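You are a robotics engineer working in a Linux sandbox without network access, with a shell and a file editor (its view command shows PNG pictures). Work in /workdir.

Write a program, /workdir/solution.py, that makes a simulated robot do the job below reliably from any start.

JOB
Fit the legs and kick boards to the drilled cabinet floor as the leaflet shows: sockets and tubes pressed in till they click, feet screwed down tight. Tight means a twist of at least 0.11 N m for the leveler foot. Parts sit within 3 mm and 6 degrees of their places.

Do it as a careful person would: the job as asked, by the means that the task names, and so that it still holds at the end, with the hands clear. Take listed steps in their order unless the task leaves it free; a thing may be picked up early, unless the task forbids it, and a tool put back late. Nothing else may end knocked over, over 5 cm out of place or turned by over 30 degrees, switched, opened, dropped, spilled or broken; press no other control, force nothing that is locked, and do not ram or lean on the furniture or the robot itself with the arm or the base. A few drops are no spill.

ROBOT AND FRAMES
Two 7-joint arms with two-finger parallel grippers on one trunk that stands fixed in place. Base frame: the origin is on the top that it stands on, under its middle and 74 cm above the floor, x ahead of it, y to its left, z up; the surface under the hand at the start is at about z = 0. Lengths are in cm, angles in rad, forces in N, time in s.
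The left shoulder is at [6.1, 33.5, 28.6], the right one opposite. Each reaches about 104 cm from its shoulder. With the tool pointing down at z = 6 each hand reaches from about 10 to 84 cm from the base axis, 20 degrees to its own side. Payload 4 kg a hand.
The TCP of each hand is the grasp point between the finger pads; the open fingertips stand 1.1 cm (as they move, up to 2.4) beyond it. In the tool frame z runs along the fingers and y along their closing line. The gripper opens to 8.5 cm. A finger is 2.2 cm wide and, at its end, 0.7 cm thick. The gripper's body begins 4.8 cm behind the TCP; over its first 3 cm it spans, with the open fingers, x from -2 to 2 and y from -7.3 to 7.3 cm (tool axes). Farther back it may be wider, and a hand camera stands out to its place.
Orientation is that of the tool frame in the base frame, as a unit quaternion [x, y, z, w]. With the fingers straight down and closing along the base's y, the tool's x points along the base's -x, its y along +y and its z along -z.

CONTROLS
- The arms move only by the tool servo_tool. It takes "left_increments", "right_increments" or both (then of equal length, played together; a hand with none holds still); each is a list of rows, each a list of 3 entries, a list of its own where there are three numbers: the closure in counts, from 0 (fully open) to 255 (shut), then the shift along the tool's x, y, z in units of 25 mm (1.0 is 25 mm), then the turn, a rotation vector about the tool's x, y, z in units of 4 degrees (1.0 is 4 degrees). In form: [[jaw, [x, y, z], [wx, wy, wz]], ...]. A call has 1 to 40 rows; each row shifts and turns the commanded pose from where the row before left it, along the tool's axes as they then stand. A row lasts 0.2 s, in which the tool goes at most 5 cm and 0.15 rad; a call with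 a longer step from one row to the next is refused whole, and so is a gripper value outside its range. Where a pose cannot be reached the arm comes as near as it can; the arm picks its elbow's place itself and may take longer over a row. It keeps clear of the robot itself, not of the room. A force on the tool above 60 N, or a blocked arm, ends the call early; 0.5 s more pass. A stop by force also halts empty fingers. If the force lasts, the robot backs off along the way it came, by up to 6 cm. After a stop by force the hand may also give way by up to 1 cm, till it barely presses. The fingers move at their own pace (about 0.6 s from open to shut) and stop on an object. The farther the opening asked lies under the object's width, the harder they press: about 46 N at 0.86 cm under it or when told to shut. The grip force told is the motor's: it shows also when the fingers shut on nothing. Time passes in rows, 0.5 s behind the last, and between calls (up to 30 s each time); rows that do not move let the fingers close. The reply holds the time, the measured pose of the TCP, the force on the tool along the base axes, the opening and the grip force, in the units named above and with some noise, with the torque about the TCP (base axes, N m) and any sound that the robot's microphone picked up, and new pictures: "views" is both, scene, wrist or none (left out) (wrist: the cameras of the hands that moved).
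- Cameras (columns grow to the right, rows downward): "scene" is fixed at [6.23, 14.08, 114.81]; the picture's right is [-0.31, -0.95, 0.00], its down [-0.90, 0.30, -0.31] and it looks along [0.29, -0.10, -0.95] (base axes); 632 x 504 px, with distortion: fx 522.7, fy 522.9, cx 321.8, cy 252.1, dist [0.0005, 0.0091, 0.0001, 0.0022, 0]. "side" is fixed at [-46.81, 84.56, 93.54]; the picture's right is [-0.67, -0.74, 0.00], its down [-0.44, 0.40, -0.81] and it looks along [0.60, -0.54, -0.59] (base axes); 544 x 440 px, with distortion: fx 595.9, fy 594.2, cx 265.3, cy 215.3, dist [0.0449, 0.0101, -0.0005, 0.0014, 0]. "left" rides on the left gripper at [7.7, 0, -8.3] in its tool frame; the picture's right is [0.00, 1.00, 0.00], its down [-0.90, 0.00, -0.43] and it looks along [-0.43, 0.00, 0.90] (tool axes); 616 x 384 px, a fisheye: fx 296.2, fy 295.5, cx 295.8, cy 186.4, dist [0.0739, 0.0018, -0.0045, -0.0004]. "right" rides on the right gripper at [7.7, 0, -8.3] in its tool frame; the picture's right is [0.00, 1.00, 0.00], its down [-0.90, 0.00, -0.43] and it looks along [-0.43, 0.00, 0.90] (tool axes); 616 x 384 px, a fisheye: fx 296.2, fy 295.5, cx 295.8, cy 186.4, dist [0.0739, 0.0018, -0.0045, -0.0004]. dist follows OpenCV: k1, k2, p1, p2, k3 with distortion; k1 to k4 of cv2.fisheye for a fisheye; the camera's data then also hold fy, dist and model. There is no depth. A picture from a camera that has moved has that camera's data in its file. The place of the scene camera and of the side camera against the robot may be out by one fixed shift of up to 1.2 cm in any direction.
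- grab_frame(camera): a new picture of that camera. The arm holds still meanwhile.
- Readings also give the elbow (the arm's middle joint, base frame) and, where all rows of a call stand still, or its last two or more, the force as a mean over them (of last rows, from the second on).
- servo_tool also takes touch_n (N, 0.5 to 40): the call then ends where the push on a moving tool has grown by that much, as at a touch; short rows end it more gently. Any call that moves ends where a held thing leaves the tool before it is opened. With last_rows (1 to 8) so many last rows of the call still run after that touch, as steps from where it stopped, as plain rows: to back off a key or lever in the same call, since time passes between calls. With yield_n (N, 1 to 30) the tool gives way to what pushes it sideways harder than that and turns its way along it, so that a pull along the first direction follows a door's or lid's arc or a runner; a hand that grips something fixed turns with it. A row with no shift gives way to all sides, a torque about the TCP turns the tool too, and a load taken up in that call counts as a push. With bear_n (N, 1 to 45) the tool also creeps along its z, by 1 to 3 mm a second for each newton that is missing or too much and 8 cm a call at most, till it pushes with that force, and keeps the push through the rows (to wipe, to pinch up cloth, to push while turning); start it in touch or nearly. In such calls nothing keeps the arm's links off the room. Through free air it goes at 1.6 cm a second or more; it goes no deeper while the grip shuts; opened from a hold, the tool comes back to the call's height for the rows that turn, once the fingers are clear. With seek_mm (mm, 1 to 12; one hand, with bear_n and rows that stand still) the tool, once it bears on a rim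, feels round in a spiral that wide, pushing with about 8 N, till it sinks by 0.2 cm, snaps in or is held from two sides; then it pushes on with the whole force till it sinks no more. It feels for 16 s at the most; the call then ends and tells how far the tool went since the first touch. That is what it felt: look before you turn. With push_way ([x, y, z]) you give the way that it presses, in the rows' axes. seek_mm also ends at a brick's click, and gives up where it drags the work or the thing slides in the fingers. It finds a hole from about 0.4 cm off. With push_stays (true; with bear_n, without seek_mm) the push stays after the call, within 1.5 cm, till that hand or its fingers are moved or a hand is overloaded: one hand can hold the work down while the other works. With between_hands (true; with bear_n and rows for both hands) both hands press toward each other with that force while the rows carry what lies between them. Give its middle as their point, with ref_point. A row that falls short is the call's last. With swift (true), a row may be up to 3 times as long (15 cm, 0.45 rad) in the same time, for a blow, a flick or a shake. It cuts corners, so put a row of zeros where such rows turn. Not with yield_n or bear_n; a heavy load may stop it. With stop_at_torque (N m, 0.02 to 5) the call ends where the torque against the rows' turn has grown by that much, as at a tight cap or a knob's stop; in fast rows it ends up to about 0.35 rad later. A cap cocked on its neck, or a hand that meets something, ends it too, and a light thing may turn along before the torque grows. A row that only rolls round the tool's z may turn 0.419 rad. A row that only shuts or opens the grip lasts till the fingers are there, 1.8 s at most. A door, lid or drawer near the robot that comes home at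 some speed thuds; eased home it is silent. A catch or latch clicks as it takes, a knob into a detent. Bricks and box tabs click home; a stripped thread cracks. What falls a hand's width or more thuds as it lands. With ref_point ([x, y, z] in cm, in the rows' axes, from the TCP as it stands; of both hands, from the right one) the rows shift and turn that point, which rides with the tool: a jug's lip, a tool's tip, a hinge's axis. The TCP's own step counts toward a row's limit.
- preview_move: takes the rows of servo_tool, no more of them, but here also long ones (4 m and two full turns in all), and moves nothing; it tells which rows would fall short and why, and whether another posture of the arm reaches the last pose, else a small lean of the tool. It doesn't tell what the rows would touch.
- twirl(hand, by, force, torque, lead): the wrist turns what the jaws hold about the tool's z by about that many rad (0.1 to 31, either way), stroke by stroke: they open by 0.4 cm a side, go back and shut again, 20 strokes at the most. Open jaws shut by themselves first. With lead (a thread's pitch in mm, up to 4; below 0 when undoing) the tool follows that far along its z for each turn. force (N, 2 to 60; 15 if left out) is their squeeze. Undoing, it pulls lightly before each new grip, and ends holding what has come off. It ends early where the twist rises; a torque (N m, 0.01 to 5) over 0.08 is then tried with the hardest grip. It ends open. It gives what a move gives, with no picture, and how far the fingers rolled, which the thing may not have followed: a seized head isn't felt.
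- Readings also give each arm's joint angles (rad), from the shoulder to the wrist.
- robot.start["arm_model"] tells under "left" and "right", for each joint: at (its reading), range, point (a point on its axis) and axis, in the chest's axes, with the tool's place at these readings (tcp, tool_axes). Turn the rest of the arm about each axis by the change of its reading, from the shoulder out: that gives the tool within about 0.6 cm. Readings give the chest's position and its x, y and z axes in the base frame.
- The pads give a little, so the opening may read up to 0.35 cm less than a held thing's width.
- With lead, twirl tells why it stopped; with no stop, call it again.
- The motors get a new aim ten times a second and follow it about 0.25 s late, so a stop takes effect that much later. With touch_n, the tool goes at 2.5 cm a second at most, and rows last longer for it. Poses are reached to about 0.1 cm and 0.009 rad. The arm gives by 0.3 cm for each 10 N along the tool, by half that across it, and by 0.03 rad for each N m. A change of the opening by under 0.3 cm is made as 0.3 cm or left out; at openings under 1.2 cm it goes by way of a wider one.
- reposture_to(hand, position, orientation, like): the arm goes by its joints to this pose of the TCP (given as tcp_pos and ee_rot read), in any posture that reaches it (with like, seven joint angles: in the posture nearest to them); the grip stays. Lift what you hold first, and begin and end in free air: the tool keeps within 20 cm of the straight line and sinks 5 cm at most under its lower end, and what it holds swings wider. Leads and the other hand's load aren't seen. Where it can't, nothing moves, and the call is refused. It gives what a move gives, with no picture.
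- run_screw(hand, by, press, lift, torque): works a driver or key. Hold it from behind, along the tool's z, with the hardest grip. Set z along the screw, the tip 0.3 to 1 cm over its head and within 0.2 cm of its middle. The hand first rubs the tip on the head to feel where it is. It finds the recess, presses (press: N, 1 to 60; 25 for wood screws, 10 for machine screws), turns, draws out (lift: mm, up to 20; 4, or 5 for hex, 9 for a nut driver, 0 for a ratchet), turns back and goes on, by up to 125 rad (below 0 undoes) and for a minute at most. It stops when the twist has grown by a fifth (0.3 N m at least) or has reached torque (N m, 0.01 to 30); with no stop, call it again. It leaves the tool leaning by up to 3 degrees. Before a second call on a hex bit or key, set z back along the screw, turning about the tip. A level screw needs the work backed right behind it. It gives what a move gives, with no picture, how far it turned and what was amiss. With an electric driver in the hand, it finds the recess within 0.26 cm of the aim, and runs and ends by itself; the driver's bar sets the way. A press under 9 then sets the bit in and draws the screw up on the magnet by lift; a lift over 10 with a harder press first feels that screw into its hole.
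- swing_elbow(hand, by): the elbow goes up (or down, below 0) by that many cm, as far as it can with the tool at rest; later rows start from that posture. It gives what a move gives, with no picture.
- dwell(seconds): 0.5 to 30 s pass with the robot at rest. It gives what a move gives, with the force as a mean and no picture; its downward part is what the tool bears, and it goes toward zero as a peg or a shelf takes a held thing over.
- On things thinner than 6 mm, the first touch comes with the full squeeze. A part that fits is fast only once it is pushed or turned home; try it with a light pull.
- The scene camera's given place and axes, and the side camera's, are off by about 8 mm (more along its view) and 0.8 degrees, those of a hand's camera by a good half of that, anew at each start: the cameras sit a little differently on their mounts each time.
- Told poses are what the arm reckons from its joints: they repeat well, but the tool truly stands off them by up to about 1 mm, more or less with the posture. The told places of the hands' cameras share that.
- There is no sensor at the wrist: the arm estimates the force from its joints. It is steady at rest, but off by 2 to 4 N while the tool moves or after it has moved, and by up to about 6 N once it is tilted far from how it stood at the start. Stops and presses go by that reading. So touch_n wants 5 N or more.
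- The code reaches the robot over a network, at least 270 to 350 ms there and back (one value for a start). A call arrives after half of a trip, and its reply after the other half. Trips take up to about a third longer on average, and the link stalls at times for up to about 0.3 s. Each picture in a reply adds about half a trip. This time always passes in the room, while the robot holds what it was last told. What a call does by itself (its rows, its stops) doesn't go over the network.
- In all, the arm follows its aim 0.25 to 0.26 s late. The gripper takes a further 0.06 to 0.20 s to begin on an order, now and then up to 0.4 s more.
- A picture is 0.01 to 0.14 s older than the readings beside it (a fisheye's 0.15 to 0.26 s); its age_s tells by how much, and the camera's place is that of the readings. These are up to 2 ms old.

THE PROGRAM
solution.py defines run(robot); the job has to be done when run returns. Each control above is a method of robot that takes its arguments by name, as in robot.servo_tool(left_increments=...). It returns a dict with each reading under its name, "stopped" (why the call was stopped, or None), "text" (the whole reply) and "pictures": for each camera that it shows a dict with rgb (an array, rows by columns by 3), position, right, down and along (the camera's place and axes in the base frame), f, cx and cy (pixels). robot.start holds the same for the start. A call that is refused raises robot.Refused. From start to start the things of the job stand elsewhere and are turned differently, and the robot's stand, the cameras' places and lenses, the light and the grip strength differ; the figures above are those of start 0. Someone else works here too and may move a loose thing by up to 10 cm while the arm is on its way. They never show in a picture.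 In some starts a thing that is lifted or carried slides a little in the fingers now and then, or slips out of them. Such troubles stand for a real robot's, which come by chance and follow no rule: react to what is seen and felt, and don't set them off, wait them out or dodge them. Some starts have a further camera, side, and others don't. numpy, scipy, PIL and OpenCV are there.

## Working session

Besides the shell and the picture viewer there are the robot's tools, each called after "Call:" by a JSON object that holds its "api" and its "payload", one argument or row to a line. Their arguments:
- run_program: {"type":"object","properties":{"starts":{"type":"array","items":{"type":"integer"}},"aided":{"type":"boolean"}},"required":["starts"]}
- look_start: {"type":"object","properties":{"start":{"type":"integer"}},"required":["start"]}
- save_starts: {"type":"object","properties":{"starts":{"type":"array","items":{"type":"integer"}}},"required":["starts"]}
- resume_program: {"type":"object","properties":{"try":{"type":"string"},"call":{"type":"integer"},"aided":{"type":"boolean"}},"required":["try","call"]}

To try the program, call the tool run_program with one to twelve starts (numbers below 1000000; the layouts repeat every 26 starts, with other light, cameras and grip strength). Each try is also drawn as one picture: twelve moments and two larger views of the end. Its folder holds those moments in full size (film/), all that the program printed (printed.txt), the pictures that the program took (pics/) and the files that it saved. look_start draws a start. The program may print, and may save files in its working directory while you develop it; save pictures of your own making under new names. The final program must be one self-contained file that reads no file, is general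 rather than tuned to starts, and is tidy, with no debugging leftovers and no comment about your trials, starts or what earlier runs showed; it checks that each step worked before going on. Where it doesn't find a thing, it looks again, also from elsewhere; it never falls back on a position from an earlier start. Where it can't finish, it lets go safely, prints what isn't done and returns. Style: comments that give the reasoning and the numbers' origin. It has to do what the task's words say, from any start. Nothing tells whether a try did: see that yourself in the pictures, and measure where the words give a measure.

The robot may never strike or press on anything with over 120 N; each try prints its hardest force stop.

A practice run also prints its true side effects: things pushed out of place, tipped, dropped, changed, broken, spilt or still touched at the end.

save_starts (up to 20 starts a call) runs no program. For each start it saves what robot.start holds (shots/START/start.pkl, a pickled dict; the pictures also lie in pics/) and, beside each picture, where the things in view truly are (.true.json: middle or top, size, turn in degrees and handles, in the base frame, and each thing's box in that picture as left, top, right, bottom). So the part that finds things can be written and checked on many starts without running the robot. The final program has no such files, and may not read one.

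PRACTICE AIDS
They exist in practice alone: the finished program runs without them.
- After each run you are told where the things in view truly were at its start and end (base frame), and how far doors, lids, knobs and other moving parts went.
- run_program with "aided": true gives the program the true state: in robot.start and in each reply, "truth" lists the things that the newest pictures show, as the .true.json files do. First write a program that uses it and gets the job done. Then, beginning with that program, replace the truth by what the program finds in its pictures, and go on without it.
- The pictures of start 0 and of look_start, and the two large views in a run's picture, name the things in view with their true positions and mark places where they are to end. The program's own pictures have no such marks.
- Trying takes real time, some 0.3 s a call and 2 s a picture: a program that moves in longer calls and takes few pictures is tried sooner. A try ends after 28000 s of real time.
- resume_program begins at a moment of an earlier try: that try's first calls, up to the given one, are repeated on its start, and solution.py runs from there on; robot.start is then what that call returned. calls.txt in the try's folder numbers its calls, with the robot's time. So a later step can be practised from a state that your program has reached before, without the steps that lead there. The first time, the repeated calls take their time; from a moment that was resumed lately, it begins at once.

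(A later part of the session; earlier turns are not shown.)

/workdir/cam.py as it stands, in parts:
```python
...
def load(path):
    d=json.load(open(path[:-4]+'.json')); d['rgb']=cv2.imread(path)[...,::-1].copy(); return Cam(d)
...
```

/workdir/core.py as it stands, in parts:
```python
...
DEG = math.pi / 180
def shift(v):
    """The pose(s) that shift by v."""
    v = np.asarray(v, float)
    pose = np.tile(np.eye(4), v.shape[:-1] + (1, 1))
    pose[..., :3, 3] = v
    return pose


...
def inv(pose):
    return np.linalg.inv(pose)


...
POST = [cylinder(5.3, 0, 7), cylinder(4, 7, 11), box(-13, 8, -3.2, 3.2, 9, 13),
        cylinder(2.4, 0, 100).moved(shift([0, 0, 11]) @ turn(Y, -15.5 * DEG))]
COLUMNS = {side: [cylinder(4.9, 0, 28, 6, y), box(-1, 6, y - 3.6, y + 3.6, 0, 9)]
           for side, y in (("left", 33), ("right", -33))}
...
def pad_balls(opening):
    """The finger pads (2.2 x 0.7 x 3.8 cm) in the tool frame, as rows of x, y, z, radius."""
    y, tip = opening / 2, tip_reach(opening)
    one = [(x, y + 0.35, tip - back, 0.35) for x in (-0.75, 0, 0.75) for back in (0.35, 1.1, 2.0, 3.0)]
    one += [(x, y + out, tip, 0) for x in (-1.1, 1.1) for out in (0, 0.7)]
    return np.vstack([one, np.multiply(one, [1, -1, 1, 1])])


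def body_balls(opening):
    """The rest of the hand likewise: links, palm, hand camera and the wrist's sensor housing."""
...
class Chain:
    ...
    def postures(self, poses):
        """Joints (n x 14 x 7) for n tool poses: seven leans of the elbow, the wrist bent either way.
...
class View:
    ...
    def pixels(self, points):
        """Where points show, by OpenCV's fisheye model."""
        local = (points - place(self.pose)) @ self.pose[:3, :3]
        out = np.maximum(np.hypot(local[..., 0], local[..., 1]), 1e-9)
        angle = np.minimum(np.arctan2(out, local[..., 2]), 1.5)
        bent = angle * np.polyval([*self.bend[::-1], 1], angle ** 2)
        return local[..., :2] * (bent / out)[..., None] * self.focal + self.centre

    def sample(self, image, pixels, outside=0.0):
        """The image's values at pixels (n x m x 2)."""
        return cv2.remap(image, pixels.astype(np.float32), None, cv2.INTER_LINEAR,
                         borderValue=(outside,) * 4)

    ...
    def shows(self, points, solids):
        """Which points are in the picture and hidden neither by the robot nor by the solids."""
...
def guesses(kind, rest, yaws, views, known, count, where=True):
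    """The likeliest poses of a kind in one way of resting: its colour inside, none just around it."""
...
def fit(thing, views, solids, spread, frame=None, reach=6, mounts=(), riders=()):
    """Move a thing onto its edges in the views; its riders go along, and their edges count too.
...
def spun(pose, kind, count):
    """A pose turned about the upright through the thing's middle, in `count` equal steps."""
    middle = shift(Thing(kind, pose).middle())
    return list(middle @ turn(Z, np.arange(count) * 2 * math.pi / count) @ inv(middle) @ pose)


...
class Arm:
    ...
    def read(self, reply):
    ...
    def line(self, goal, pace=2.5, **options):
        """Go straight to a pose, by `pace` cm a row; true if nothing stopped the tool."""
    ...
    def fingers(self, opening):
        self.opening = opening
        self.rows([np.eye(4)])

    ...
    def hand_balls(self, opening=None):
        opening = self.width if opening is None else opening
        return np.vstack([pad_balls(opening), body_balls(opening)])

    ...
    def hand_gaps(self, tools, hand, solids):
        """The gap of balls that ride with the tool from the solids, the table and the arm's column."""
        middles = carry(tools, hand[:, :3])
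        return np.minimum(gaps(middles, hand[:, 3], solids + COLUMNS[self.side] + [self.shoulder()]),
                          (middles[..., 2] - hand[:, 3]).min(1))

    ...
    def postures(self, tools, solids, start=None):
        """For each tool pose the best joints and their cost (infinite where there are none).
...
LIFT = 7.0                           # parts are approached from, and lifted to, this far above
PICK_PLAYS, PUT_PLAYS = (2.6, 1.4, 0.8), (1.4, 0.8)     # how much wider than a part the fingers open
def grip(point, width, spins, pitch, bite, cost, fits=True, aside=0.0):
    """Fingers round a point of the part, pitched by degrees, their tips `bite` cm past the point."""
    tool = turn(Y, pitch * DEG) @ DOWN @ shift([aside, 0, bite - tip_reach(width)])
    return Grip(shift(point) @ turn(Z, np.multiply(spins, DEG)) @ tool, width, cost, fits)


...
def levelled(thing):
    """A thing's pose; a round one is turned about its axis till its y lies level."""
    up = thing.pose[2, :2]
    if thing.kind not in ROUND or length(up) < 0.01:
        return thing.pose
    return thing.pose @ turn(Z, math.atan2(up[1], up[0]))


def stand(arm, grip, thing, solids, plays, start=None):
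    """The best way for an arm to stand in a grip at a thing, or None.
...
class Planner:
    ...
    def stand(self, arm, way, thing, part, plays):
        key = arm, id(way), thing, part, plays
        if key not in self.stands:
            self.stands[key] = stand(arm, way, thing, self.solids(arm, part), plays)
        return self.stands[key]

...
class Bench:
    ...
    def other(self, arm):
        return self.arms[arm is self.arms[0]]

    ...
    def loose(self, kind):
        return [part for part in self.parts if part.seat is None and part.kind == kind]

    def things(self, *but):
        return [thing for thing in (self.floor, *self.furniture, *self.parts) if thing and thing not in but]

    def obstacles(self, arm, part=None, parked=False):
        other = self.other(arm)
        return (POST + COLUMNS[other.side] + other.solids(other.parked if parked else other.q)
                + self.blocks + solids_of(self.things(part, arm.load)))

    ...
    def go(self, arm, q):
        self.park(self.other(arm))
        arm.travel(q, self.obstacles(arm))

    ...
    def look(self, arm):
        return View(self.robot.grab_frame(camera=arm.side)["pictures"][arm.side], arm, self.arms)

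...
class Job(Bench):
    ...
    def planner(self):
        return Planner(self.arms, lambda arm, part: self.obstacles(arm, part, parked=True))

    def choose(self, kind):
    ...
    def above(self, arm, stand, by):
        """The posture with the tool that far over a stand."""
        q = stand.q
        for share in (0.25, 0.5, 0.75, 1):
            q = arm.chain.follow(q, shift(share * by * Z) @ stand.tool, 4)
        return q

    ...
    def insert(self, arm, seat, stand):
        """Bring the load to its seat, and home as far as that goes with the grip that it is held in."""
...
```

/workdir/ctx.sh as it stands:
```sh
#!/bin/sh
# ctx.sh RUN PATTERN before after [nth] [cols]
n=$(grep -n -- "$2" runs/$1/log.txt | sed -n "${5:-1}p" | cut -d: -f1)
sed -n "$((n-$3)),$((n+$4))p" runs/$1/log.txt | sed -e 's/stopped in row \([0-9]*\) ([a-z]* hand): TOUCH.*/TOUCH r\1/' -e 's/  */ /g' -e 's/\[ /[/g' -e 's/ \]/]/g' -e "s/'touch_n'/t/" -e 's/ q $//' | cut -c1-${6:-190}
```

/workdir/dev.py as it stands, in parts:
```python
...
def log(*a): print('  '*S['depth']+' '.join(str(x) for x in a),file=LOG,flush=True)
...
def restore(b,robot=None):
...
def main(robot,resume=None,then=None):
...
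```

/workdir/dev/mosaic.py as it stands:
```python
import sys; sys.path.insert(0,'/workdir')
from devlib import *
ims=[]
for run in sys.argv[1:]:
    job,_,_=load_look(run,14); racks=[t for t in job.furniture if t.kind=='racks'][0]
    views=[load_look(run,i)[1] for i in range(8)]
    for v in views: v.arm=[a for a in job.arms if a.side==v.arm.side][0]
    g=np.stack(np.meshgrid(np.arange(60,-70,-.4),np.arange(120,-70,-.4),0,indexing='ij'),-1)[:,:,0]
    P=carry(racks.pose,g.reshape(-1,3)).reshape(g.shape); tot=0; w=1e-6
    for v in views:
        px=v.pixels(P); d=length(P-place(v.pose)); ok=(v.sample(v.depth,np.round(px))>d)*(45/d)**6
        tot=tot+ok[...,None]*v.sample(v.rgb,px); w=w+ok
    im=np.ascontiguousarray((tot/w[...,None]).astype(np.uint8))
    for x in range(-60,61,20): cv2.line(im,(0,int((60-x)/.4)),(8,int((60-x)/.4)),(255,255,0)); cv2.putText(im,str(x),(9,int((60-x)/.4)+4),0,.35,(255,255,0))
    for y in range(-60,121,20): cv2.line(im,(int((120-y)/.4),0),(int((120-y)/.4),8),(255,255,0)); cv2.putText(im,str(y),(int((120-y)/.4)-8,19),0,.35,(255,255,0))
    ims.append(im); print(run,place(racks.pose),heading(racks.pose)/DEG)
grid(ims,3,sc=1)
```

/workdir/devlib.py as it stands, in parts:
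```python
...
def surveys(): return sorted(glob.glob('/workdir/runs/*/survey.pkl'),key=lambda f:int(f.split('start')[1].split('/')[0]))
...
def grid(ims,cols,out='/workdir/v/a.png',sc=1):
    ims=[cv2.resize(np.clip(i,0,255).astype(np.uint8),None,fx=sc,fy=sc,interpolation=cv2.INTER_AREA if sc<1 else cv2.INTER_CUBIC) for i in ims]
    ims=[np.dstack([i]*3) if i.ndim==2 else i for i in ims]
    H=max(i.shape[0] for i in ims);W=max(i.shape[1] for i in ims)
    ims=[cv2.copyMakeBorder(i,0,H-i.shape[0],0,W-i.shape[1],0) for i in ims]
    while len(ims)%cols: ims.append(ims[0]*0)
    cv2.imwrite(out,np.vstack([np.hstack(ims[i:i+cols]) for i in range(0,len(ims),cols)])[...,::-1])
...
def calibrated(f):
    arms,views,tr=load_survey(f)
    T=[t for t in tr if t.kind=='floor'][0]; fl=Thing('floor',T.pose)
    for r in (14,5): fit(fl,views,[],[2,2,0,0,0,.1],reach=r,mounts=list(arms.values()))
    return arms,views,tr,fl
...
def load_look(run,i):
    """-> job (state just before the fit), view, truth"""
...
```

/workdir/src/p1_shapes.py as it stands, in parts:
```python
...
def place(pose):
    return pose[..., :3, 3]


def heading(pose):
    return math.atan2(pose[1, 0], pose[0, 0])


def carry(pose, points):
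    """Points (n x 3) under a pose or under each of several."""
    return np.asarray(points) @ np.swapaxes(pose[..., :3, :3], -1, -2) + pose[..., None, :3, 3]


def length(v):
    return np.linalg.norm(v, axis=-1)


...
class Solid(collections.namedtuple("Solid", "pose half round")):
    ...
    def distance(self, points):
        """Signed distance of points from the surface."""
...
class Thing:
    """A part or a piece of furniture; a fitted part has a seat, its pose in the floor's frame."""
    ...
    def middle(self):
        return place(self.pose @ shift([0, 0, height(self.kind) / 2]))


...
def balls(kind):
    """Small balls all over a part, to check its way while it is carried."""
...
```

```bash
cd /workdir
cat > /tmp/a.py <<'E'
import sys; sys.path.insert(0,'/workdir')
from devlib import *
import json
# extents of true parts in the rack frame, all layouts
P=[]
for f in surveys():
    arms,views,tr,fl=calibrated(f)
    best=None
    for pose in guesses("racks", np.eye(4), np.arange(0,180,5)*DEG, views, [], 1):
        ts=[Thing('racks',p) for p in spun(pose,'racks',2)]
        for t,r in itertools.product(ts,(14,6)): t.score=fit(t,views,[],[3,3,0,0,0,.15],reach=r)
        best=max(ts,key=lambda t:t.score)
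    L=[]
    for pose in guesses("leaflet", np.eye(4), np.arange(-75,76,5)*DEG, views, [], 3):
        t=Thing('leaflet',pose)
        for r in (14,6): t.score=fit(t,views,[],[3,3,0,0,0,.15],reach=r)
        if t.score>.45: q=inv(best.pose)@t.pose; L.append((place(q)[:2].round(0).tolist(),round(heading(q)/DEG)))
    pts=np.vstack([carry(inv(best.pose)@t.pose,balls(t.kind)) for t in tr]); P.append(pts)
    print(f.split('start')[1][:3],place(best.pose)[:2].round(0),round((heading(best.pose)/DEG+180)%360-180),[round(t.score,2) for t in ts],pts.min(0)[:2].round(0),pts.max(0)[:2].round(0),L)
pickle.dump(P,open('/tmp/P.pkl','wb'))
E
python3 /tmp/a.py
```

```text
0/s [ 37. -28.] 0 [np.float64(0.7), np.float64(0.46)] [-36. -22.] [20. 82.] [([17.0, 30.0], 0), ([-6.0, -67.0], 0)]
8/s [ 53. -28.] 45 [np.float64(0.68), np.float64(0.45)] [-35. -19.] [20. 70.] [([17.0, 36.0], -3)]
105 [ 37. -27.] 0 [np.float64(0.65), np.float64(0.46)] [-40. -21.] [18. 85.] [([17.0, 30.0], 0), ([-6.0, -67.0], 1)]
106 [ 38. -28.] 0 [np.float64(0.67), np.float64(0.4)] [-27. -18.] [17. 79.] [([17.0, 30.0], -1), ([-6.0, -67.0], 0)]
107 [ 37. -28.] 0 [np.float64(0.74), np.float64(0.45)] [-33. -22.] [21. 86.] [([17.0, 31.0], -1), ([-6.0, -67.0], 0)]
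108 [ 37. -17.] 0 [np.float64(0.7), np.float64(0.42)] [-32. -21.] [21. 83.] [([18.0, 41.0], 0), ([-6.0, -67.0], 0)]
109 [ 37. -18.] 0 [np.float64(0.68), np.float64(0.45)] [-33. -18.] [22. 75.] [([16.0, 34.0], 3), ([-6.0, -67.0], 0)]
110 [ 37. -18.] 0 [np.float64(0.69), np.float64(0.47)] [-37. -21.] [18. 77.] [([17.0, 31.0], 0), ([-6.0, -67.0], 0)]
111 [ 37. -37.] 0 [np.float64(0.61), np.float64(0.42)] [-25. -23.] [20. 85.] [([17.0, 30.0], 0), ([-6.0, -67.0], 0)]
112 [ 53. -28.] 45 [np.float64(0.62), np.float64(0.42)] [-35. -19.] [20. 70.] []
113 [ 33. -13.] 0 [np.float64(0.68), np.float64(0.48)] [-30. -22.] [21. 70.] [([17.0, 31.0], 0), ([-6.0, -67.0], 0)]
114 [ 38. -27.] 0 [np.float64(0.7), np.float64(0.45)] [-36. -26.] [24. 73.] [([18.0, 33.0], 0), ([-6.0, -67.0], 0)]
115 [ 28. -38.] 0 [np.float64(0.66), np.float64(0.46)] [-39. -26.] [23. 70.] [([17.0, 30.0], 0)]
116 [ 32. -27.] 0 [np.float64(0.69), np.float64(0.44)] [-35. -21.] [16. 87.] [([15.0, 31.0], 0), ([-6.0, -67.0], 0)]
117 [ 37. -37.] 0 [np.float64(0.66), np.float64(0.41)] [-29. -20.] [20. 70.] [([17.0, 31.0], 0), ([-6.0, -67.0], 0)]
118 [ 37. -48.] 0 [np.float64(0.68), np.float64(0.47)] [-31. -21.] [18. 83.] [([17.0, 31.0], 0)]
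119 [ 38. -37.] 0 [np.float64(0.63), np.float64(0.37)] [-33. -21.] [18. 89.] [([17.0, 31.0], 0), ([-6.0, -67.0], 0)]
120 [ 38. -18.] 0 [np.float64(0.65), np.float64(0.46)] [-32. -17.] [24. 84.] [([17.0, 31.0], 0), ([-6.0, -67.0], 0)]
121 [ 37. -17.] 0 [np.float64(0.7), np.float64(0.46)] [-36. -20.] [21. 85.] [([17.0, 29.0], 0), ([-6.0, -67.0], 0)]
122 [ 32. -13.] 0 [np.float64(0.69), np.float64(0.48)] [-30. -17.] [20. 88.] [([17.0, 31.0], 0), ([-6.0, -67.0], 0), ([17.0, 42.0], 0)]
123 [ 32. -27.] 0 [np.float64(0.68), np.float64(0.46)] [-35. -22.] [16. 80.] [([17.0, 30.0], 0)]
124 [ 37. -37.] 0 [np.float64(0.58), np.float64(0.45)] [-27. -22.] [21. 90.] [([18.0, 28.0], 0), ([-7.0, -67.0], 0)]
125 [ 37. -38.] 0 [np.float64(0.65), np.float64(0.42)] [-31. -24.] [20. 76.] [([17.0, 31.0], 0), ([-6.0, -67.0], 0)]
126 [ 38. -18.] 0 [np.float64(0.72), np.float64(0.46)] [-33. -23.] [25. 79.] [([16.0, 40.0], -1), ([-6.0, -67.0], 0)]
127 [ 37. -17.] 0 [np.float64(0.67), np.float64(0.47)] [-36. -25.] [18. 78.] [([14.0, 34.0], -1), ([-6.0, -67.0], 0)]
128 [ 32. -22.] 0 [np.float64(0.67), np.float64(0.47)] [-35. -23.] [16. 78.] [([17.0, 29.0], 0), ([-6.0, -67.0], 0)]
```

```bash
cd /workdir && ./ctx.sh 016_start24 'REFUSED' 5 6 1 230; echo; ./ctx.sh 016_start12 'no hand gets' 3 22 1 150
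```

```text
 #179 434s L servo1 at [24.62 56.29 43.4] off [0.05 0. 0.01] F [0.3 0.7 -1.5] w 5.37
 #180 438s R repos at [50.36 -22.49 30.59] off [-0.02 0.04 -0.01] F [-6.3 1.5 0.4] w 4.24 q [-0.2 0.4 -0.1 1.4 -0.5 1.5 1.1] 
 #181 442s R repos at [24.66 -56.31 43.41] off [-0. 0.02 0.] F [-1.2 1.9 2.6] w 4.24 q [-0.9 -0.1 0. 1.6 0. 1.6 0.] 
 #182 446s L repos at [56.75 29.07 38.99] off [-0.05 0.07 -0.02] F [-0.9 0.7 -1.9] w 5.37 q [-0.1 0.3 -0.5 1.4 0.4 1.3 0.9] 
 #183 450s L repos at [36.43 -30.17 37.12] off [0.03 0.01 0.08] F [0.5 2.6 0.1] w 5.37 q [0.7 0.6 -0.9 1.2 0.8 0.9 1.7] 
 REFUSED reposture_to it found no way there; nothing moved
 !! SETBACK the left arm refuses a move: it found no way there; nothing moved
 #184 452s L repos at [28.72 -36.15 23.35] off [0.01 0.03 -0.05] F [2.2 1.1 1.] w 5.37 q [0.8 0.9 -1. 1.3 1. 0.8 2.1] 
 REFUSED reposture_to it found no way there; nothing moved
 !! SETBACK the left arm refuses a move: it found no way there; nothing moved
> recover
 #185 454s L servo4 at [28.69 -36.1 30.33] off [0.04 -0.02 -0.03] F [-0.1 1.2 -0.8] w 5.37

== checkpoint 357 foot t 1105.9 cpu 38
> step foot
 > choose foot
 !! SETBACK no hand gets at a foot
> recover
 #358 1109s L servo4 at [39.19 -2.53 28.2] off [0. -0.06 -0.04] F [1.5 1.2 -0.6] w 7.05
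 > review 
 #359 1112s L repos at [41.88 -1.01 27.26] off [0.02 0.01 -0.05] F [1.5 -0.1 -2.1] w 7.05 q [0.5 0.6 -0. 1.2 -0.4 1.6 2.1] 
 #360 look 68 left
 #361 1120s L repos at [24.65 56.28 43.41] off [-0.01 -0.02 0.02] F [0.2 1.2 -1.3] w 7.05 q [-0.9 -0.1 0. 1.6 0. 1.6 -0.] 
 #362 1126s R repos at [40.67 -5.57 27.14] off [-0.01 0.02 0.07] F [-0.8 -1.8 -0.1] w 7.05 q [0.4 0.4 0. 1.6 -0.5 1.3 1.9] 
 #363 look 69 right
 floor True floor [31.14 6.5 0.87] tilt 0.1 sc 0.73 ERR [0.04 0. -0.03] ttilt 0 dyaw -0.5 change [0.05 -0.02 -0.02] [-0. -0.16 -0.03]
 part foot [11.33 -1.52 1.7] tilt 1.1 sc 0.80 ERR [0.03 -0.02 -0.] ttilt 0 moved [0.05 -0.03 -0.]
 foot [11.33 -1.52 1.7] tilt 1.1 sc 0.80 ERR [0.03 -0.02 -0.] ttilt 0
== checkpoint 363 foot t 1126.3 cpu 39
> step foot
 > choose foot
 !! SETBACK no hand gets at a foot
> recover
 #364 1129s R servo4 at [40.68 -5.57 34.28] off [-0.02 0.02 -0.07] F [-0.3 -0.4 -0.6] w 7.05
 > review 
 #365 1132s R repos at [41.83 -4.32 27.15] off [0.08 -0.02 0.06] F [0.2 -0.2 -0.3] w 6.99 q [0.4 0.6 -0. 1.3 -0.3 1.5 2.2] 
 #366 look 70 right
 #367 1133s R repos at [41.84 -4.34 27.18] off [0.07 0. 0.03] F [0.3 -0.2 -0.2] w 7.05 q [0.4 0.6 -0. 1.3 -0.3 1.5 2.2] 
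 #368 look 71 right
```

```bash
cd /workdir && python3 dev/mosaic.py 016_start1 015_start8 016_start11 && python3 - <<'E'
import cv2,pickle,numpy as np
im=cv2.imread('/workdir/v/a.png'); P=np.vstack(pickle.load(open('/tmp/P.pkl','rb')))
a=im[:,:475].copy()
for x,y,_ in P[::3]: a[int((60-x)/.4),int((120-y)/.4)]=(255,255,0)
out=np.vstack([np.hstack([im[:,:475],a]),im[:,475:]])
cv2.imwrite('/workdir/v/a.png',cv2.resize(out,None,fx=1.3,fy=1.3))
E
```

```text
016_start1 [ 37.55 -27.6    0.  ] -0.12695224304035965
015_start8 [ 53.01 -28.26  -0.  ] 44.95721092595343
016_start11 [ 27.51 -37.6    0.  ] 0.00180812556224993
```

View /workdir/v/a.png

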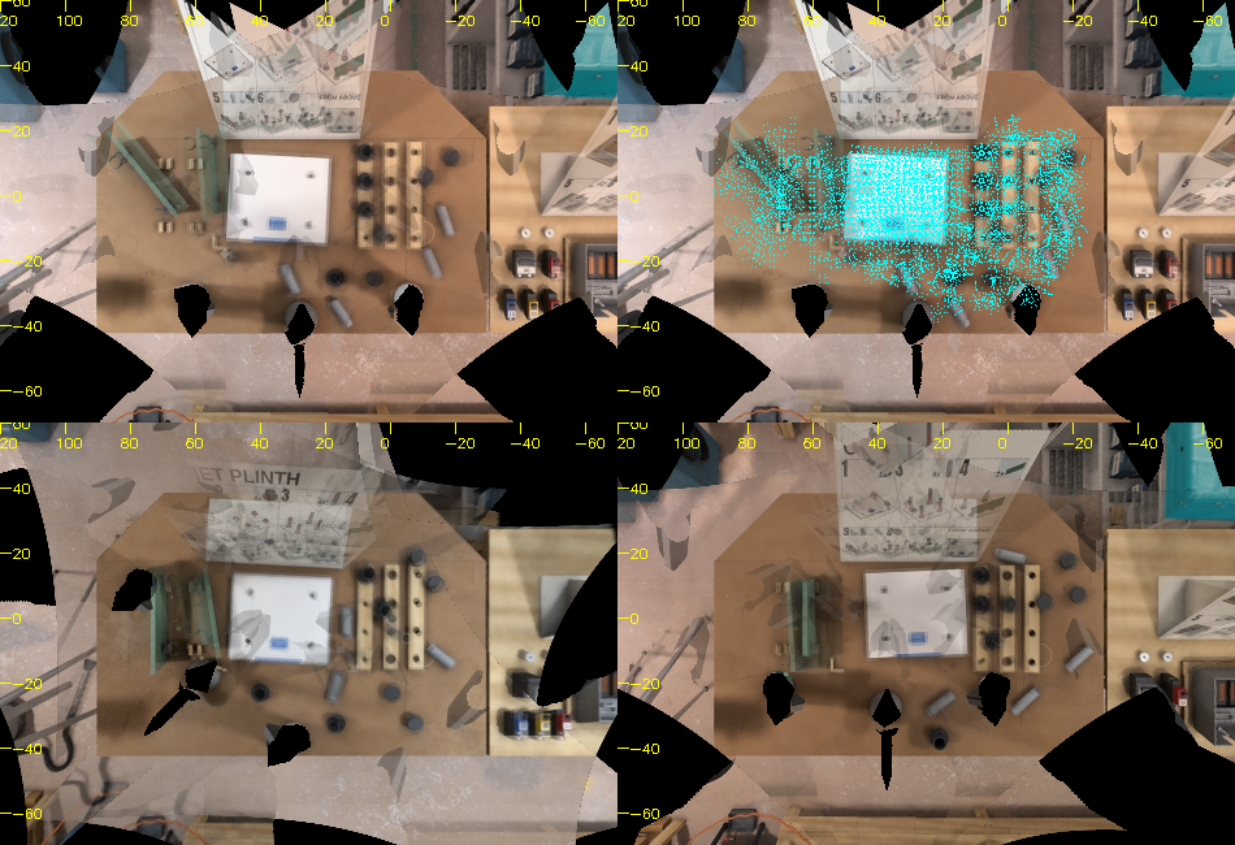

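```bash
cd /workdir && cat > /tmp/h.py <<'E'
import sys; sys.path.insert(0,'/workdir')
from devlib import *
ims=[]
for run in ('016_start1','016_start6'):
  job,_,_=load_look(run,14); racks=[t for t in job.furniture if t.kind=='racks'][0]
  n=len(glob.glob(f'runs/{run}/look*.png'))
  V=[load_look(run,i)[1] for i in range(14,n)]
  c=carry(racks.pose,[[0,63,0]])[0]
  V=sorted(V,key=lambda v:length(place(v.pose)-c)+100*(1-v.shows(carry(racks.pose,[[8,68,2],[-10,68,2],[-14,53,2],[0,60,2]]),[]).mean()))[:2]
  for v in V:
    g=np.stack(np.meshgrid(np.arange(16,-20,-.08),np.arange(78,46,-.08),2.0,indexing='ij'),-1)[:,:,0]
    P=carry(racks.pose,g.reshape(-1,3)).reshape(g.shape)
    im=np.ascontiguousarray(v.sample(v.rgb,v.pixels(P)).astype(np.uint8))
    for x in range(-20,17,4): cv2.line(im,(0,int((16-x)/.08)),(400,int((16-x)/.08)),(255,255,0) if x==0 else (90,90,90)); cv2.putText(im,str(x),(2,int((16-x)/.08)+4),0,.35,(255,255,0))
    for y in range(48,79,4): cv2.line(im,(int((78-y)/.08),0),(int((78-y)/.08),450),(90,90,90)); cv2.putText(im,str(y),(int((78-y)/.08)-8,19),0,.35,(255,255,0))
    ims.append(im); print(carry(inv(racks.pose),[place(v.pose)]))
grid(ims,4,sc=1)
E
python3 /tmp/h.py
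```

```text
[[-5.11 36.91 30.21]]
[[-12.57  39.62  31.11]]
[[11.06 46.1  25.16]]
[[-4.84 31.83 13.87]]
```

View /workdir/v/a.png

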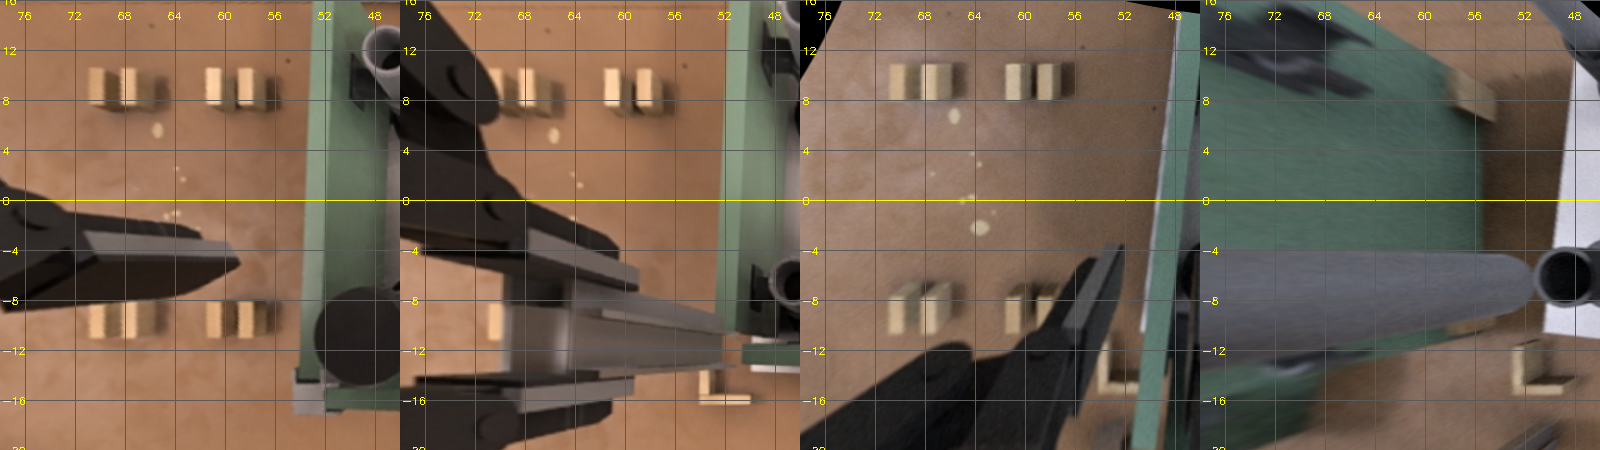

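```bash
cd /workdir && cat > /tmp/b.py <<'E'
import sys; sys.path.insert(0,'/workdir')
from devlib import *
import os; os.chdir('/tmp'); import dev
job=dev.restore(open('/workdir/runs/016_start12/state0363.pkl','rb').read())
part=job.loose('foot')[0]; pl=job.planner(); print(part.middle(),carry(inv(job.floor.pose),[part.middle()]))
around=np.arange(0,360,15)
for pitch in (0,10,20,35,45,55,65):
  for s in (-1,1):
    way=grip([0,0,2.7],4.8,around,s*pitch,.4,0)
    for arm in job.arms:
        solids=job.obstacles(arm,part,parked=True)
        tools=levelled(part)@way.tools
        a=arm.hand_gaps(tools,pad_balls(4.8),solids)>.1
        b=arm.hand_gaps(tools,body_balls(5.6),solids)>.25
        c=arm.hand_gaps(tools,arm.hand_balls(5.6),part.solids())>0
        q,cost=arm.postures(tools,solids)
        st=stand(arm,way,part,solids,PICK_PLAYS)
        print(s*pitch,arm.side,a.sum(),b.sum(),c.sum(),np.isfinite(cost).sum(),(a&b&c).sum(),(a&b&c&np.isfinite(cost)).sum(),st and round(st.cost,1))
job=dev.restore(open(sorted(glob.glob('/workdir/runs/016_start24/state*.pkl'))[-1],'rb').read())
for t in job.things(): print(t.kind,t.middle(),t.pose[:3,2],t.seat is not None)
E
python3 /tmp/b.py; grep -n 'plan left' runs/016_start24/log.txt | tail -2 | cut -c1-220
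```

```text
[11.33 -1.52  1.7 ] [[  7.14 -20.13   1.78]]
0 left 24 0 24 24 0 0 None
0 right 24 0 24 24 0 0 None
0 left 24 0 24 24 0 0 None
0 right 24 0 24 24 0 0 None
-10 left 24 0 24 24 0 0 None
-10 right 24 0 24 20 0 0 None
10 left 24 0 24 24 0 0 None
10 right 24 0 24 20 0 0 None
-20 left 24 1 24 16 1 1 None
-20 right 24 1 24 13 1 0 None
20 left 24 1 24 16 1 1 None
20 right 24 1 24 13 1 0 None
-35 left 24 1 24 13 1 1 None
-35 right 24 1 24 11 1 0 None
35 left 24 1 24 13 1 1 None
35 right 24 1 24 11 1 0 None
-45 left 24 2 24 9 2 0 None
-45 right 24 2 24 8 2 0 None
45 left 24 2 24 9 2 0 None
45 right 24 2 24 8 2 0 None
-55 left 24 0 0 5 0 0 None
-55 right 24 0 0 4 0 0 None
55 left 24 2 24 5 2 0 None
55 right 24 2 24 4 2 0 None
-65 left 24 0 0 5 0 0 None
-65 right 24 0 0 4 0 0 None
65 left 24 2 24 5 2 0 None
65 right 24 2 24 4 2 0 None
floor [23.53 11.86  0.96] [-0.  0.  1.] False
racks [ 32.55 -22.6    0.9 ] [0. 0. 1.] False
leaflet [49.97  6.65  6.8 ] [-0.  0.  1.] False
leaflet [ 26.13 -89.69   6.8 ] [-0. -0.  1.] False
long board [28.56 53.5   4.49] [ 0. -0.  1.] False
short board [32.54 37.51  4.47] [0. 0. 1.] False
socket [31.62  2.86  2.79] [-0.  0.  1.] True
foot [ 22.59 -11.17   1.63] [0.03 0.01 1.  ] False
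foot [ 42.71 -25.88   1.72] [-0.01  0.06  1.  ] False
socket [15.43 20.86  2.72] [-0.  0.  1.] True
foot [ 44.51 -39.47   1.74] [0.   0.02 1.  ] False
tube [31.61  2.88  6.94] [-0.  0.  1.] True
socket [30.4  21.83  2.73] [-0.  0.  1.] True
foot [  0.28 -21.08   1.71] [0.01 0.   1.  ] False
tube [30.39 21.84  6.88] [-0.  0.  1.] True
connector [42.1  42.85  4.47] [-0. -0.  1.] False
socket [16.65  1.9   2.78] [-0.  0.  1.] True
tube [ 16.92 -40.41   1.44] [-0.23  0.97  0.02] False
tube [16.64  1.91  6.93] [-0.  0.  1.] True
625:    plan left cost 7.4 grip 1.6 [ 16.93 -40.43   1.43] -> [44.    8.    4.55] STAGE z [-0.11 -0.52 -0.84] [-0.22 -0.84 -0.5 ] open 5.4 4.199999999999999
658:    plan left cost 7.4 grip 1.6 [ 16.92 -40.41   1.44] -> [44.    8.    4.55] STAGE z [-0.11 -0.52 -0.84] [-0.22 -0.84 -0.5 ] open 5.4 4.199999999999999
```

```bash
cd /workdir && ls runs/016_start24/state* | tr '\n' ' ' | sed 's/runs.016_start24.state//g'; echo; grep -n 'checkpoint' runs/016_start6/log.txt | tail -12 | cut -c1-80; cat > solution.py <<'E'
import sys; sys.path.insert(0,'/workdir')
import dev, core
from core import *
from dev import log
def test(job):
    plan=job.choose('tube'); arm=plan.arm
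    arm.fingers(plan.pick.opening)
    q=job.above(arm,plan.pick,LIFT+12)
    try: job.go(arm,q)
    except Setback as e: log('setback',e)
    for up in (12,7,3,0.3):
        goal=shift(up*Z)@plan.pick.tool
        step=inv(arm.aim)@goal
        r=job.robot.preview_move(left_increments=[[100,(place(step)/2.5).tolist(),(Rotation.from_matrix(step[:3,:3]).as_rotvec()/(4*DEG)).tolist()]])
        log(up,r['text'][:500])
    for up in (12,7,3):
        arm.line(shift(up*Z)@plan.pick.tool)
        log(dev.S['last'][2]['text'][-300:])
    job.look(arm)
def run(robot): dev.main(robot,resume=('016_start24',178),then=test)
E
```

```text
0037.pkl 0059.pkl 0076.pkl 0094.pkl 0114.pkl 0140.pkl 0159.pkl 0178.pkl 0192.pkl 0205.pkl 0220.pkl 0233.pkl 0246.pkl 0260.pkl 0273.pkl 0286.pkl 0299.pkl 0312.pkl 0325.pkl 
357:== checkpoint 228 long board t 571.3 cpu 34
388:== checkpoint 248 short board t 620.4 cpu 35
415:== checkpoint 264 short board t 649.4 cpu 36
428:== checkpoint 272 connector t 666.4 cpu 37
456:== checkpoint 288 foot t 694.7 cpu 39
486:== checkpoint 307 foot t 731.7 cpu 40
506:== checkpoint 317 foot t 847.3 cpu 41
538:== checkpoint 338 foot t 894.1 cpu 42
558:== checkpoint 348 foot t 1020.5 cpu 42
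588:== checkpoint 367 foot t 1055.5 cpu 43
608:== checkpoint 377 foot t 1170.6 cpu 44
637:== checkpoint 395 foot t 1205.0 cpu 45
```

Call:
{"api": "resume_program", "payload": {
  "try": "016_start24",
  "call": 178,
  "aided": true
}}

```text
start 24: the program ran to its end; ended at 463 s after 19 calls; force stops 0; side effects: none; picture: runs/017_start24/film.png
truly, at the start (base frame, cm): drilled cabinet floor middle [23.6, 12.0, 0.9], turned -86.0 degrees; long kick board middle [28.3, 51.2, 4.5], turned 175.0 degrees; short kick board middle [32.5, 35.2, 4.5], turned 180.0 degrees; corner connector middle [41.5, 42.8, 4.5], turned 137.0 degrees; leveler socket middle [44.1, -1.1, 2.1], turned -161.0 degrees; leveler socket middle [13.7, -11.9, 2.1], turned -19.0 degrees; leveler socket middle [36.8, -14.5, 2.3], turned -90.0 degrees; leveler socket middle [45.4, -14.5, 2.3], turned -90.0 degrees; leveler tube middle [29.4, -36.2, 1.4], turned -32.0 degrees; leveler tube middle [16.9, -40.3, 1.4], turned 103.0 degrees; leveler tube middle [36.8, -22.5, 4.6], turned -90.0 degrees; leveler tube middle [32.8, -8.5, 1.4], turned -11.0 degrees; leveler foot middle [22.6, -11.1, 1.7], turned 156.0 degrees; leveler foot middle [0.3, -21.0, 1.7], turned 149.0 degrees; leveler foot middle [44.4, -39.3, 1.7], turned 24.0 degrees; leveler foot middle [42.6, -25.8, 1.7], turned -68.0 degrees
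truly, at the end (base frame, cm): drilled cabinet floor middle [23.5, 11.8, 0.9], turned -86.0 degrees; long kick board middle [28.3, 51.2, 4.5], turned 175.0 degrees; short kick board middle [32.5, 35.2, 4.5], turned 180.0 degrees; corner connector middle [41.5, 42.8, 4.5], turned 137.0 degrees; leveler socket middle [30.4, 21.8, 2.7], turned -135.0 degrees; leveler socket middle [16.6, 1.9, 2.7], turned 5.0 degrees; leveler socket middle [31.6, 2.8, 2.7], turned -10.0 degrees; leveler socket middle [15.4, 20.8, 2.7], turned 33.0 degrees; leveler tube middle [16.6, 1.9, 6.9], turned -27.0 degrees; leveler tube middle [16.9, -40.3, 1.4], turned 103.0 degrees; leveler tube middle [31.6, 2.8, 6.9], turned -56.0 degrees; leveler tube middle [30.4, 21.8, 6.9], turned -41.0 degrees; leveler foot middle [22.6, -11.1, 1.7], turned 156.0 degrees; leveler foot middle [0.3, -21.0, 1.7], turned 149.0 degrees; leveler foot middle [44.4, -39.3, 1.7], turned 24.0 degrees; leveler foot middle [42.6, -25.8, 1.7], turned -68.0 degrees
t 461.8 calls 194 cpu 3
```

```bash
cd /workdir; cut -c1-520 runs/017_start24/log.txt | sed 's/  */ /g' | tail -32
```

```text
setback the left arm refuses a move: it found no way there; nothing moved
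12 every row is in reach
7 left hand would fall short: row 1 (row 1: the arm would meet the robot's body; short by 0.7 cm and 0.017 rad; no clear posture reaches the last pose from here; it does with the tool turned by [-0.087, 0.209, -0.122] rad about the base axes)
3 left hand would fall short: row 1 (row 1: the arm would meet the robot's body; short by 0.8 cm and 0.017 rad; no clear posture reaches the last pose from here; it does with the tool turned by [-0.087, 0.209, -0.122] rad about the base axes)
0.3 left hand would fall short: row 1 (row 1: the arm would meet the robot's body; short by 0.9 cm and 0.017 rad; no clear posture reaches the last pose from here; it does with the tool turned by [-0.087, 0.209, -0.122] rad about the base axes)
#189 458s L servo9 at [ 17.08 -38.82 15.47] off [-0.01 -0.02 0.01] F [1.4 1.9 1.3] w 5.37 q 
width: 4.24
right_grasp_force: 0.0
right_joint angles: [-0.892, -0.101, 0.009, 1.55, -0.002, 1.599, 0.003]
right_elbow: [2.89, -30.1, 70.4]
left joints allow a turn about the tool's z of: [0.0, -0.175]
chest position: [0.01, 0.0, 28.57]
chest axes: [[1.0, 0.0, 0.0], [0.0, 1.0, 0.0], [0.0, 0.0, 1.0]]
#190 458s L servo2 at [ 17.07 -38.82 13.65] off [ 0. -0.02 -3.17] F [0.1 1.6 0.3] w 5.37 q left hand out of reach, approached as far as the arm can: row 1 (row 1: the arm would meet the robot's body; short by 0.6 cm and 0.0 rad)
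#191 460s L servo2 at [ 17.03 -38.83 13.61] off [ 0.04 -0.01 -3.13] F [0.2 1.5 0.1] w 5.37 q left hand out of reach, approached as far as the arm can: row 1 (row 1: the arm would meet the robot's body; short by 1.6 cm and 0.0 rad)
width: 4.24
right_grasp_force: 0.1
right_joint angles: [-0.892, -0.099, 0.009, 1.55, -0.002, 1.599, 0.003]
right_elbow: [2.89, -30.1, 70.4]
left joints allow a turn about the tool's z of: [0.0, -0.349]
chest position: [0.01, 0.0, 28.57]
chest axes: [[1.0, 0.0, 0.0], [0.0, 1.0, 0.0], [0.0, 0.0, 1.0]]
#192 461s L servo3 at [ 17.03 -38.83 13.61] off [ 0.04 -0.01 -7.13] F [0.2 1.7 0.3] w 5.37 q left hand out of reach, approached as far as the arm can: row 1 (row 1: the arm would meet the robot's body; short by 2.4 cm and 0.0 rad)
#193 462s L servo3 at [ 17.03 -38.83 13.61] off [ 0.04 -0.01 -7.13] F [0.1 1.6 0.2] w 5.37 q left hand out of reach, approached as far as the arm can: row 1 (row 1: the arm would meet the robot's body; short by 2.4 cm and 0.0 rad)
width: 4.24
right_grasp_force: 0.0
right_joint angles: [-0.892, -0.099, 0.009, 1.55, -0.002, 1.599, 0.003]
right_elbow: [2.89, -30.1, 70.4]
left joints allow a turn about the tool's z of: [0.0, -0.349]
chest position: [0.01, 0.0, 28.57]
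chest axes: [[1.0, 0.0, 0.0], [0.0, 1.0, 0.0], [0.0, 0.0, 1.0]]
#194 look 0 left
```

```bash
cd /workdir && cat > /tmp/b.py <<'E'
import sys; sys.path.insert(0,'/workdir')
from devlib import *
def report(job,arm):
    m,r=arm.balls(); n=len(arm.chain.LINKS); o=job.other(arm); out=[]
    for name,S in (('post',POST),('ocol',COLUMNS[o.side]),('other',o.solids(o.q)),('own',COLUMNS[arm.side])):
        g=np.array([s.distance(m)-r for s in S]); 
        if name=='own': g[:,:5]=99
        i,j=np.unravel_index(g.argmin(),g.shape); out.append((name,round(g.min(),1),int(i),int(j),m[j].round(0).tolist()))
    return out
job,v,_=load_look('017_start24',0); print(job.arms[0].q); [print(x) for x in report(job,job.arms[0])]
best={}
for f in glob.glob('/workdir/runs/01[56]*/look*.pkl'):
    L=pickle.load(open(f,'rb')); job=pickle.loads(L['state']); arm=[a for a in job.arms if a.side==L['side']][0]
    for x in report(job,arm): best.setdefault(x[0],[]).append((x[1:],f[14:]))
for k,v in best.items():
    print(k); [print('  ',x) for x in sorted(v)[:4]]
E
python3 /tmp/b.py
```

```text
[ 0.79  1.38 -1.58  1.29  1.58  1.09  2.29]
('post', np.float64(22.5), 2, 89, [15.0, -27.0, 18.0])
('ocol', np.float64(0.7), 0, 76, [12.0, -35.0, 22.0])
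('other', np.float64(-1.1), 0, 76, [12.0, -35.0, 22.0])
('own', np.float64(30.5), 0, 5, [36.0, 5.0, 37.0])
post
   ((np.float64(1.0), 2, 45, [9.0, 0.0, 9.0]), '016_start4/look033.pkl')
   ((np.float64(1.1), 2, 73, [10.0, -4.0, 12.0]), '015_start4/look031.pkl')
   ((np.float64(1.9), 2, 74, [11.0, 3.0, 14.0]), '016_start6/look037.pkl')
   ((np.float64(2.0), 3, 89, [5.0, -2.0, 19.0]), '015_start0/look043.pkl')
ocol
   ((np.float64(0.3), 0, 53, [5.0, -27.0, 13.0]), '016_start18/look037.pkl')
   ((np.float64(1.1), 0, 69, [12.0, -30.0, 13.0]), '016_start14/look063.pkl')
   ((np.float64(1.3), 0, 49, [8.0, -26.0, 13.0]), '016_start6/look043.pkl')
   ((np.float64(1.6), 0, 27, [9.0, -27.0, 10.0]), '016_start4/look023.pkl')
other
   ((np.float64(0.4), 0, 65, [2.0, -25.0, 29.0]), '016_start18/look037.pkl')
   ((np.float64(1.4), 0, 76, [8.0, 24.0, 25.0]), '016_start12/look049.pkl')
   ((np.float64(1.7), 0, 10, [9.0, 19.0, 24.0]), '016_start5/look040.pkl')
   ((np.float64(1.7), 0, 52, [15.0, -33.0, 20.0]), '016_start11/look025.pkl')
own
   ((np.float64(4.0), 0, 27, [15.0, -33.0, 15.0]), '015_start0/look023.pkl')
   ((np.float64(4.1), 0, 27, [15.0, -33.0, 15.0]), '015_start0/look035.pkl')
   ((np.float64(4.1), 0, 27, [15.0, -33.0, 15.0]), '015_start0/look041.pkl')
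   ((np.float64(4.2), 0, 27, [15.0, -32.0, 15.0]), '015_start0/look030.pkl')
```

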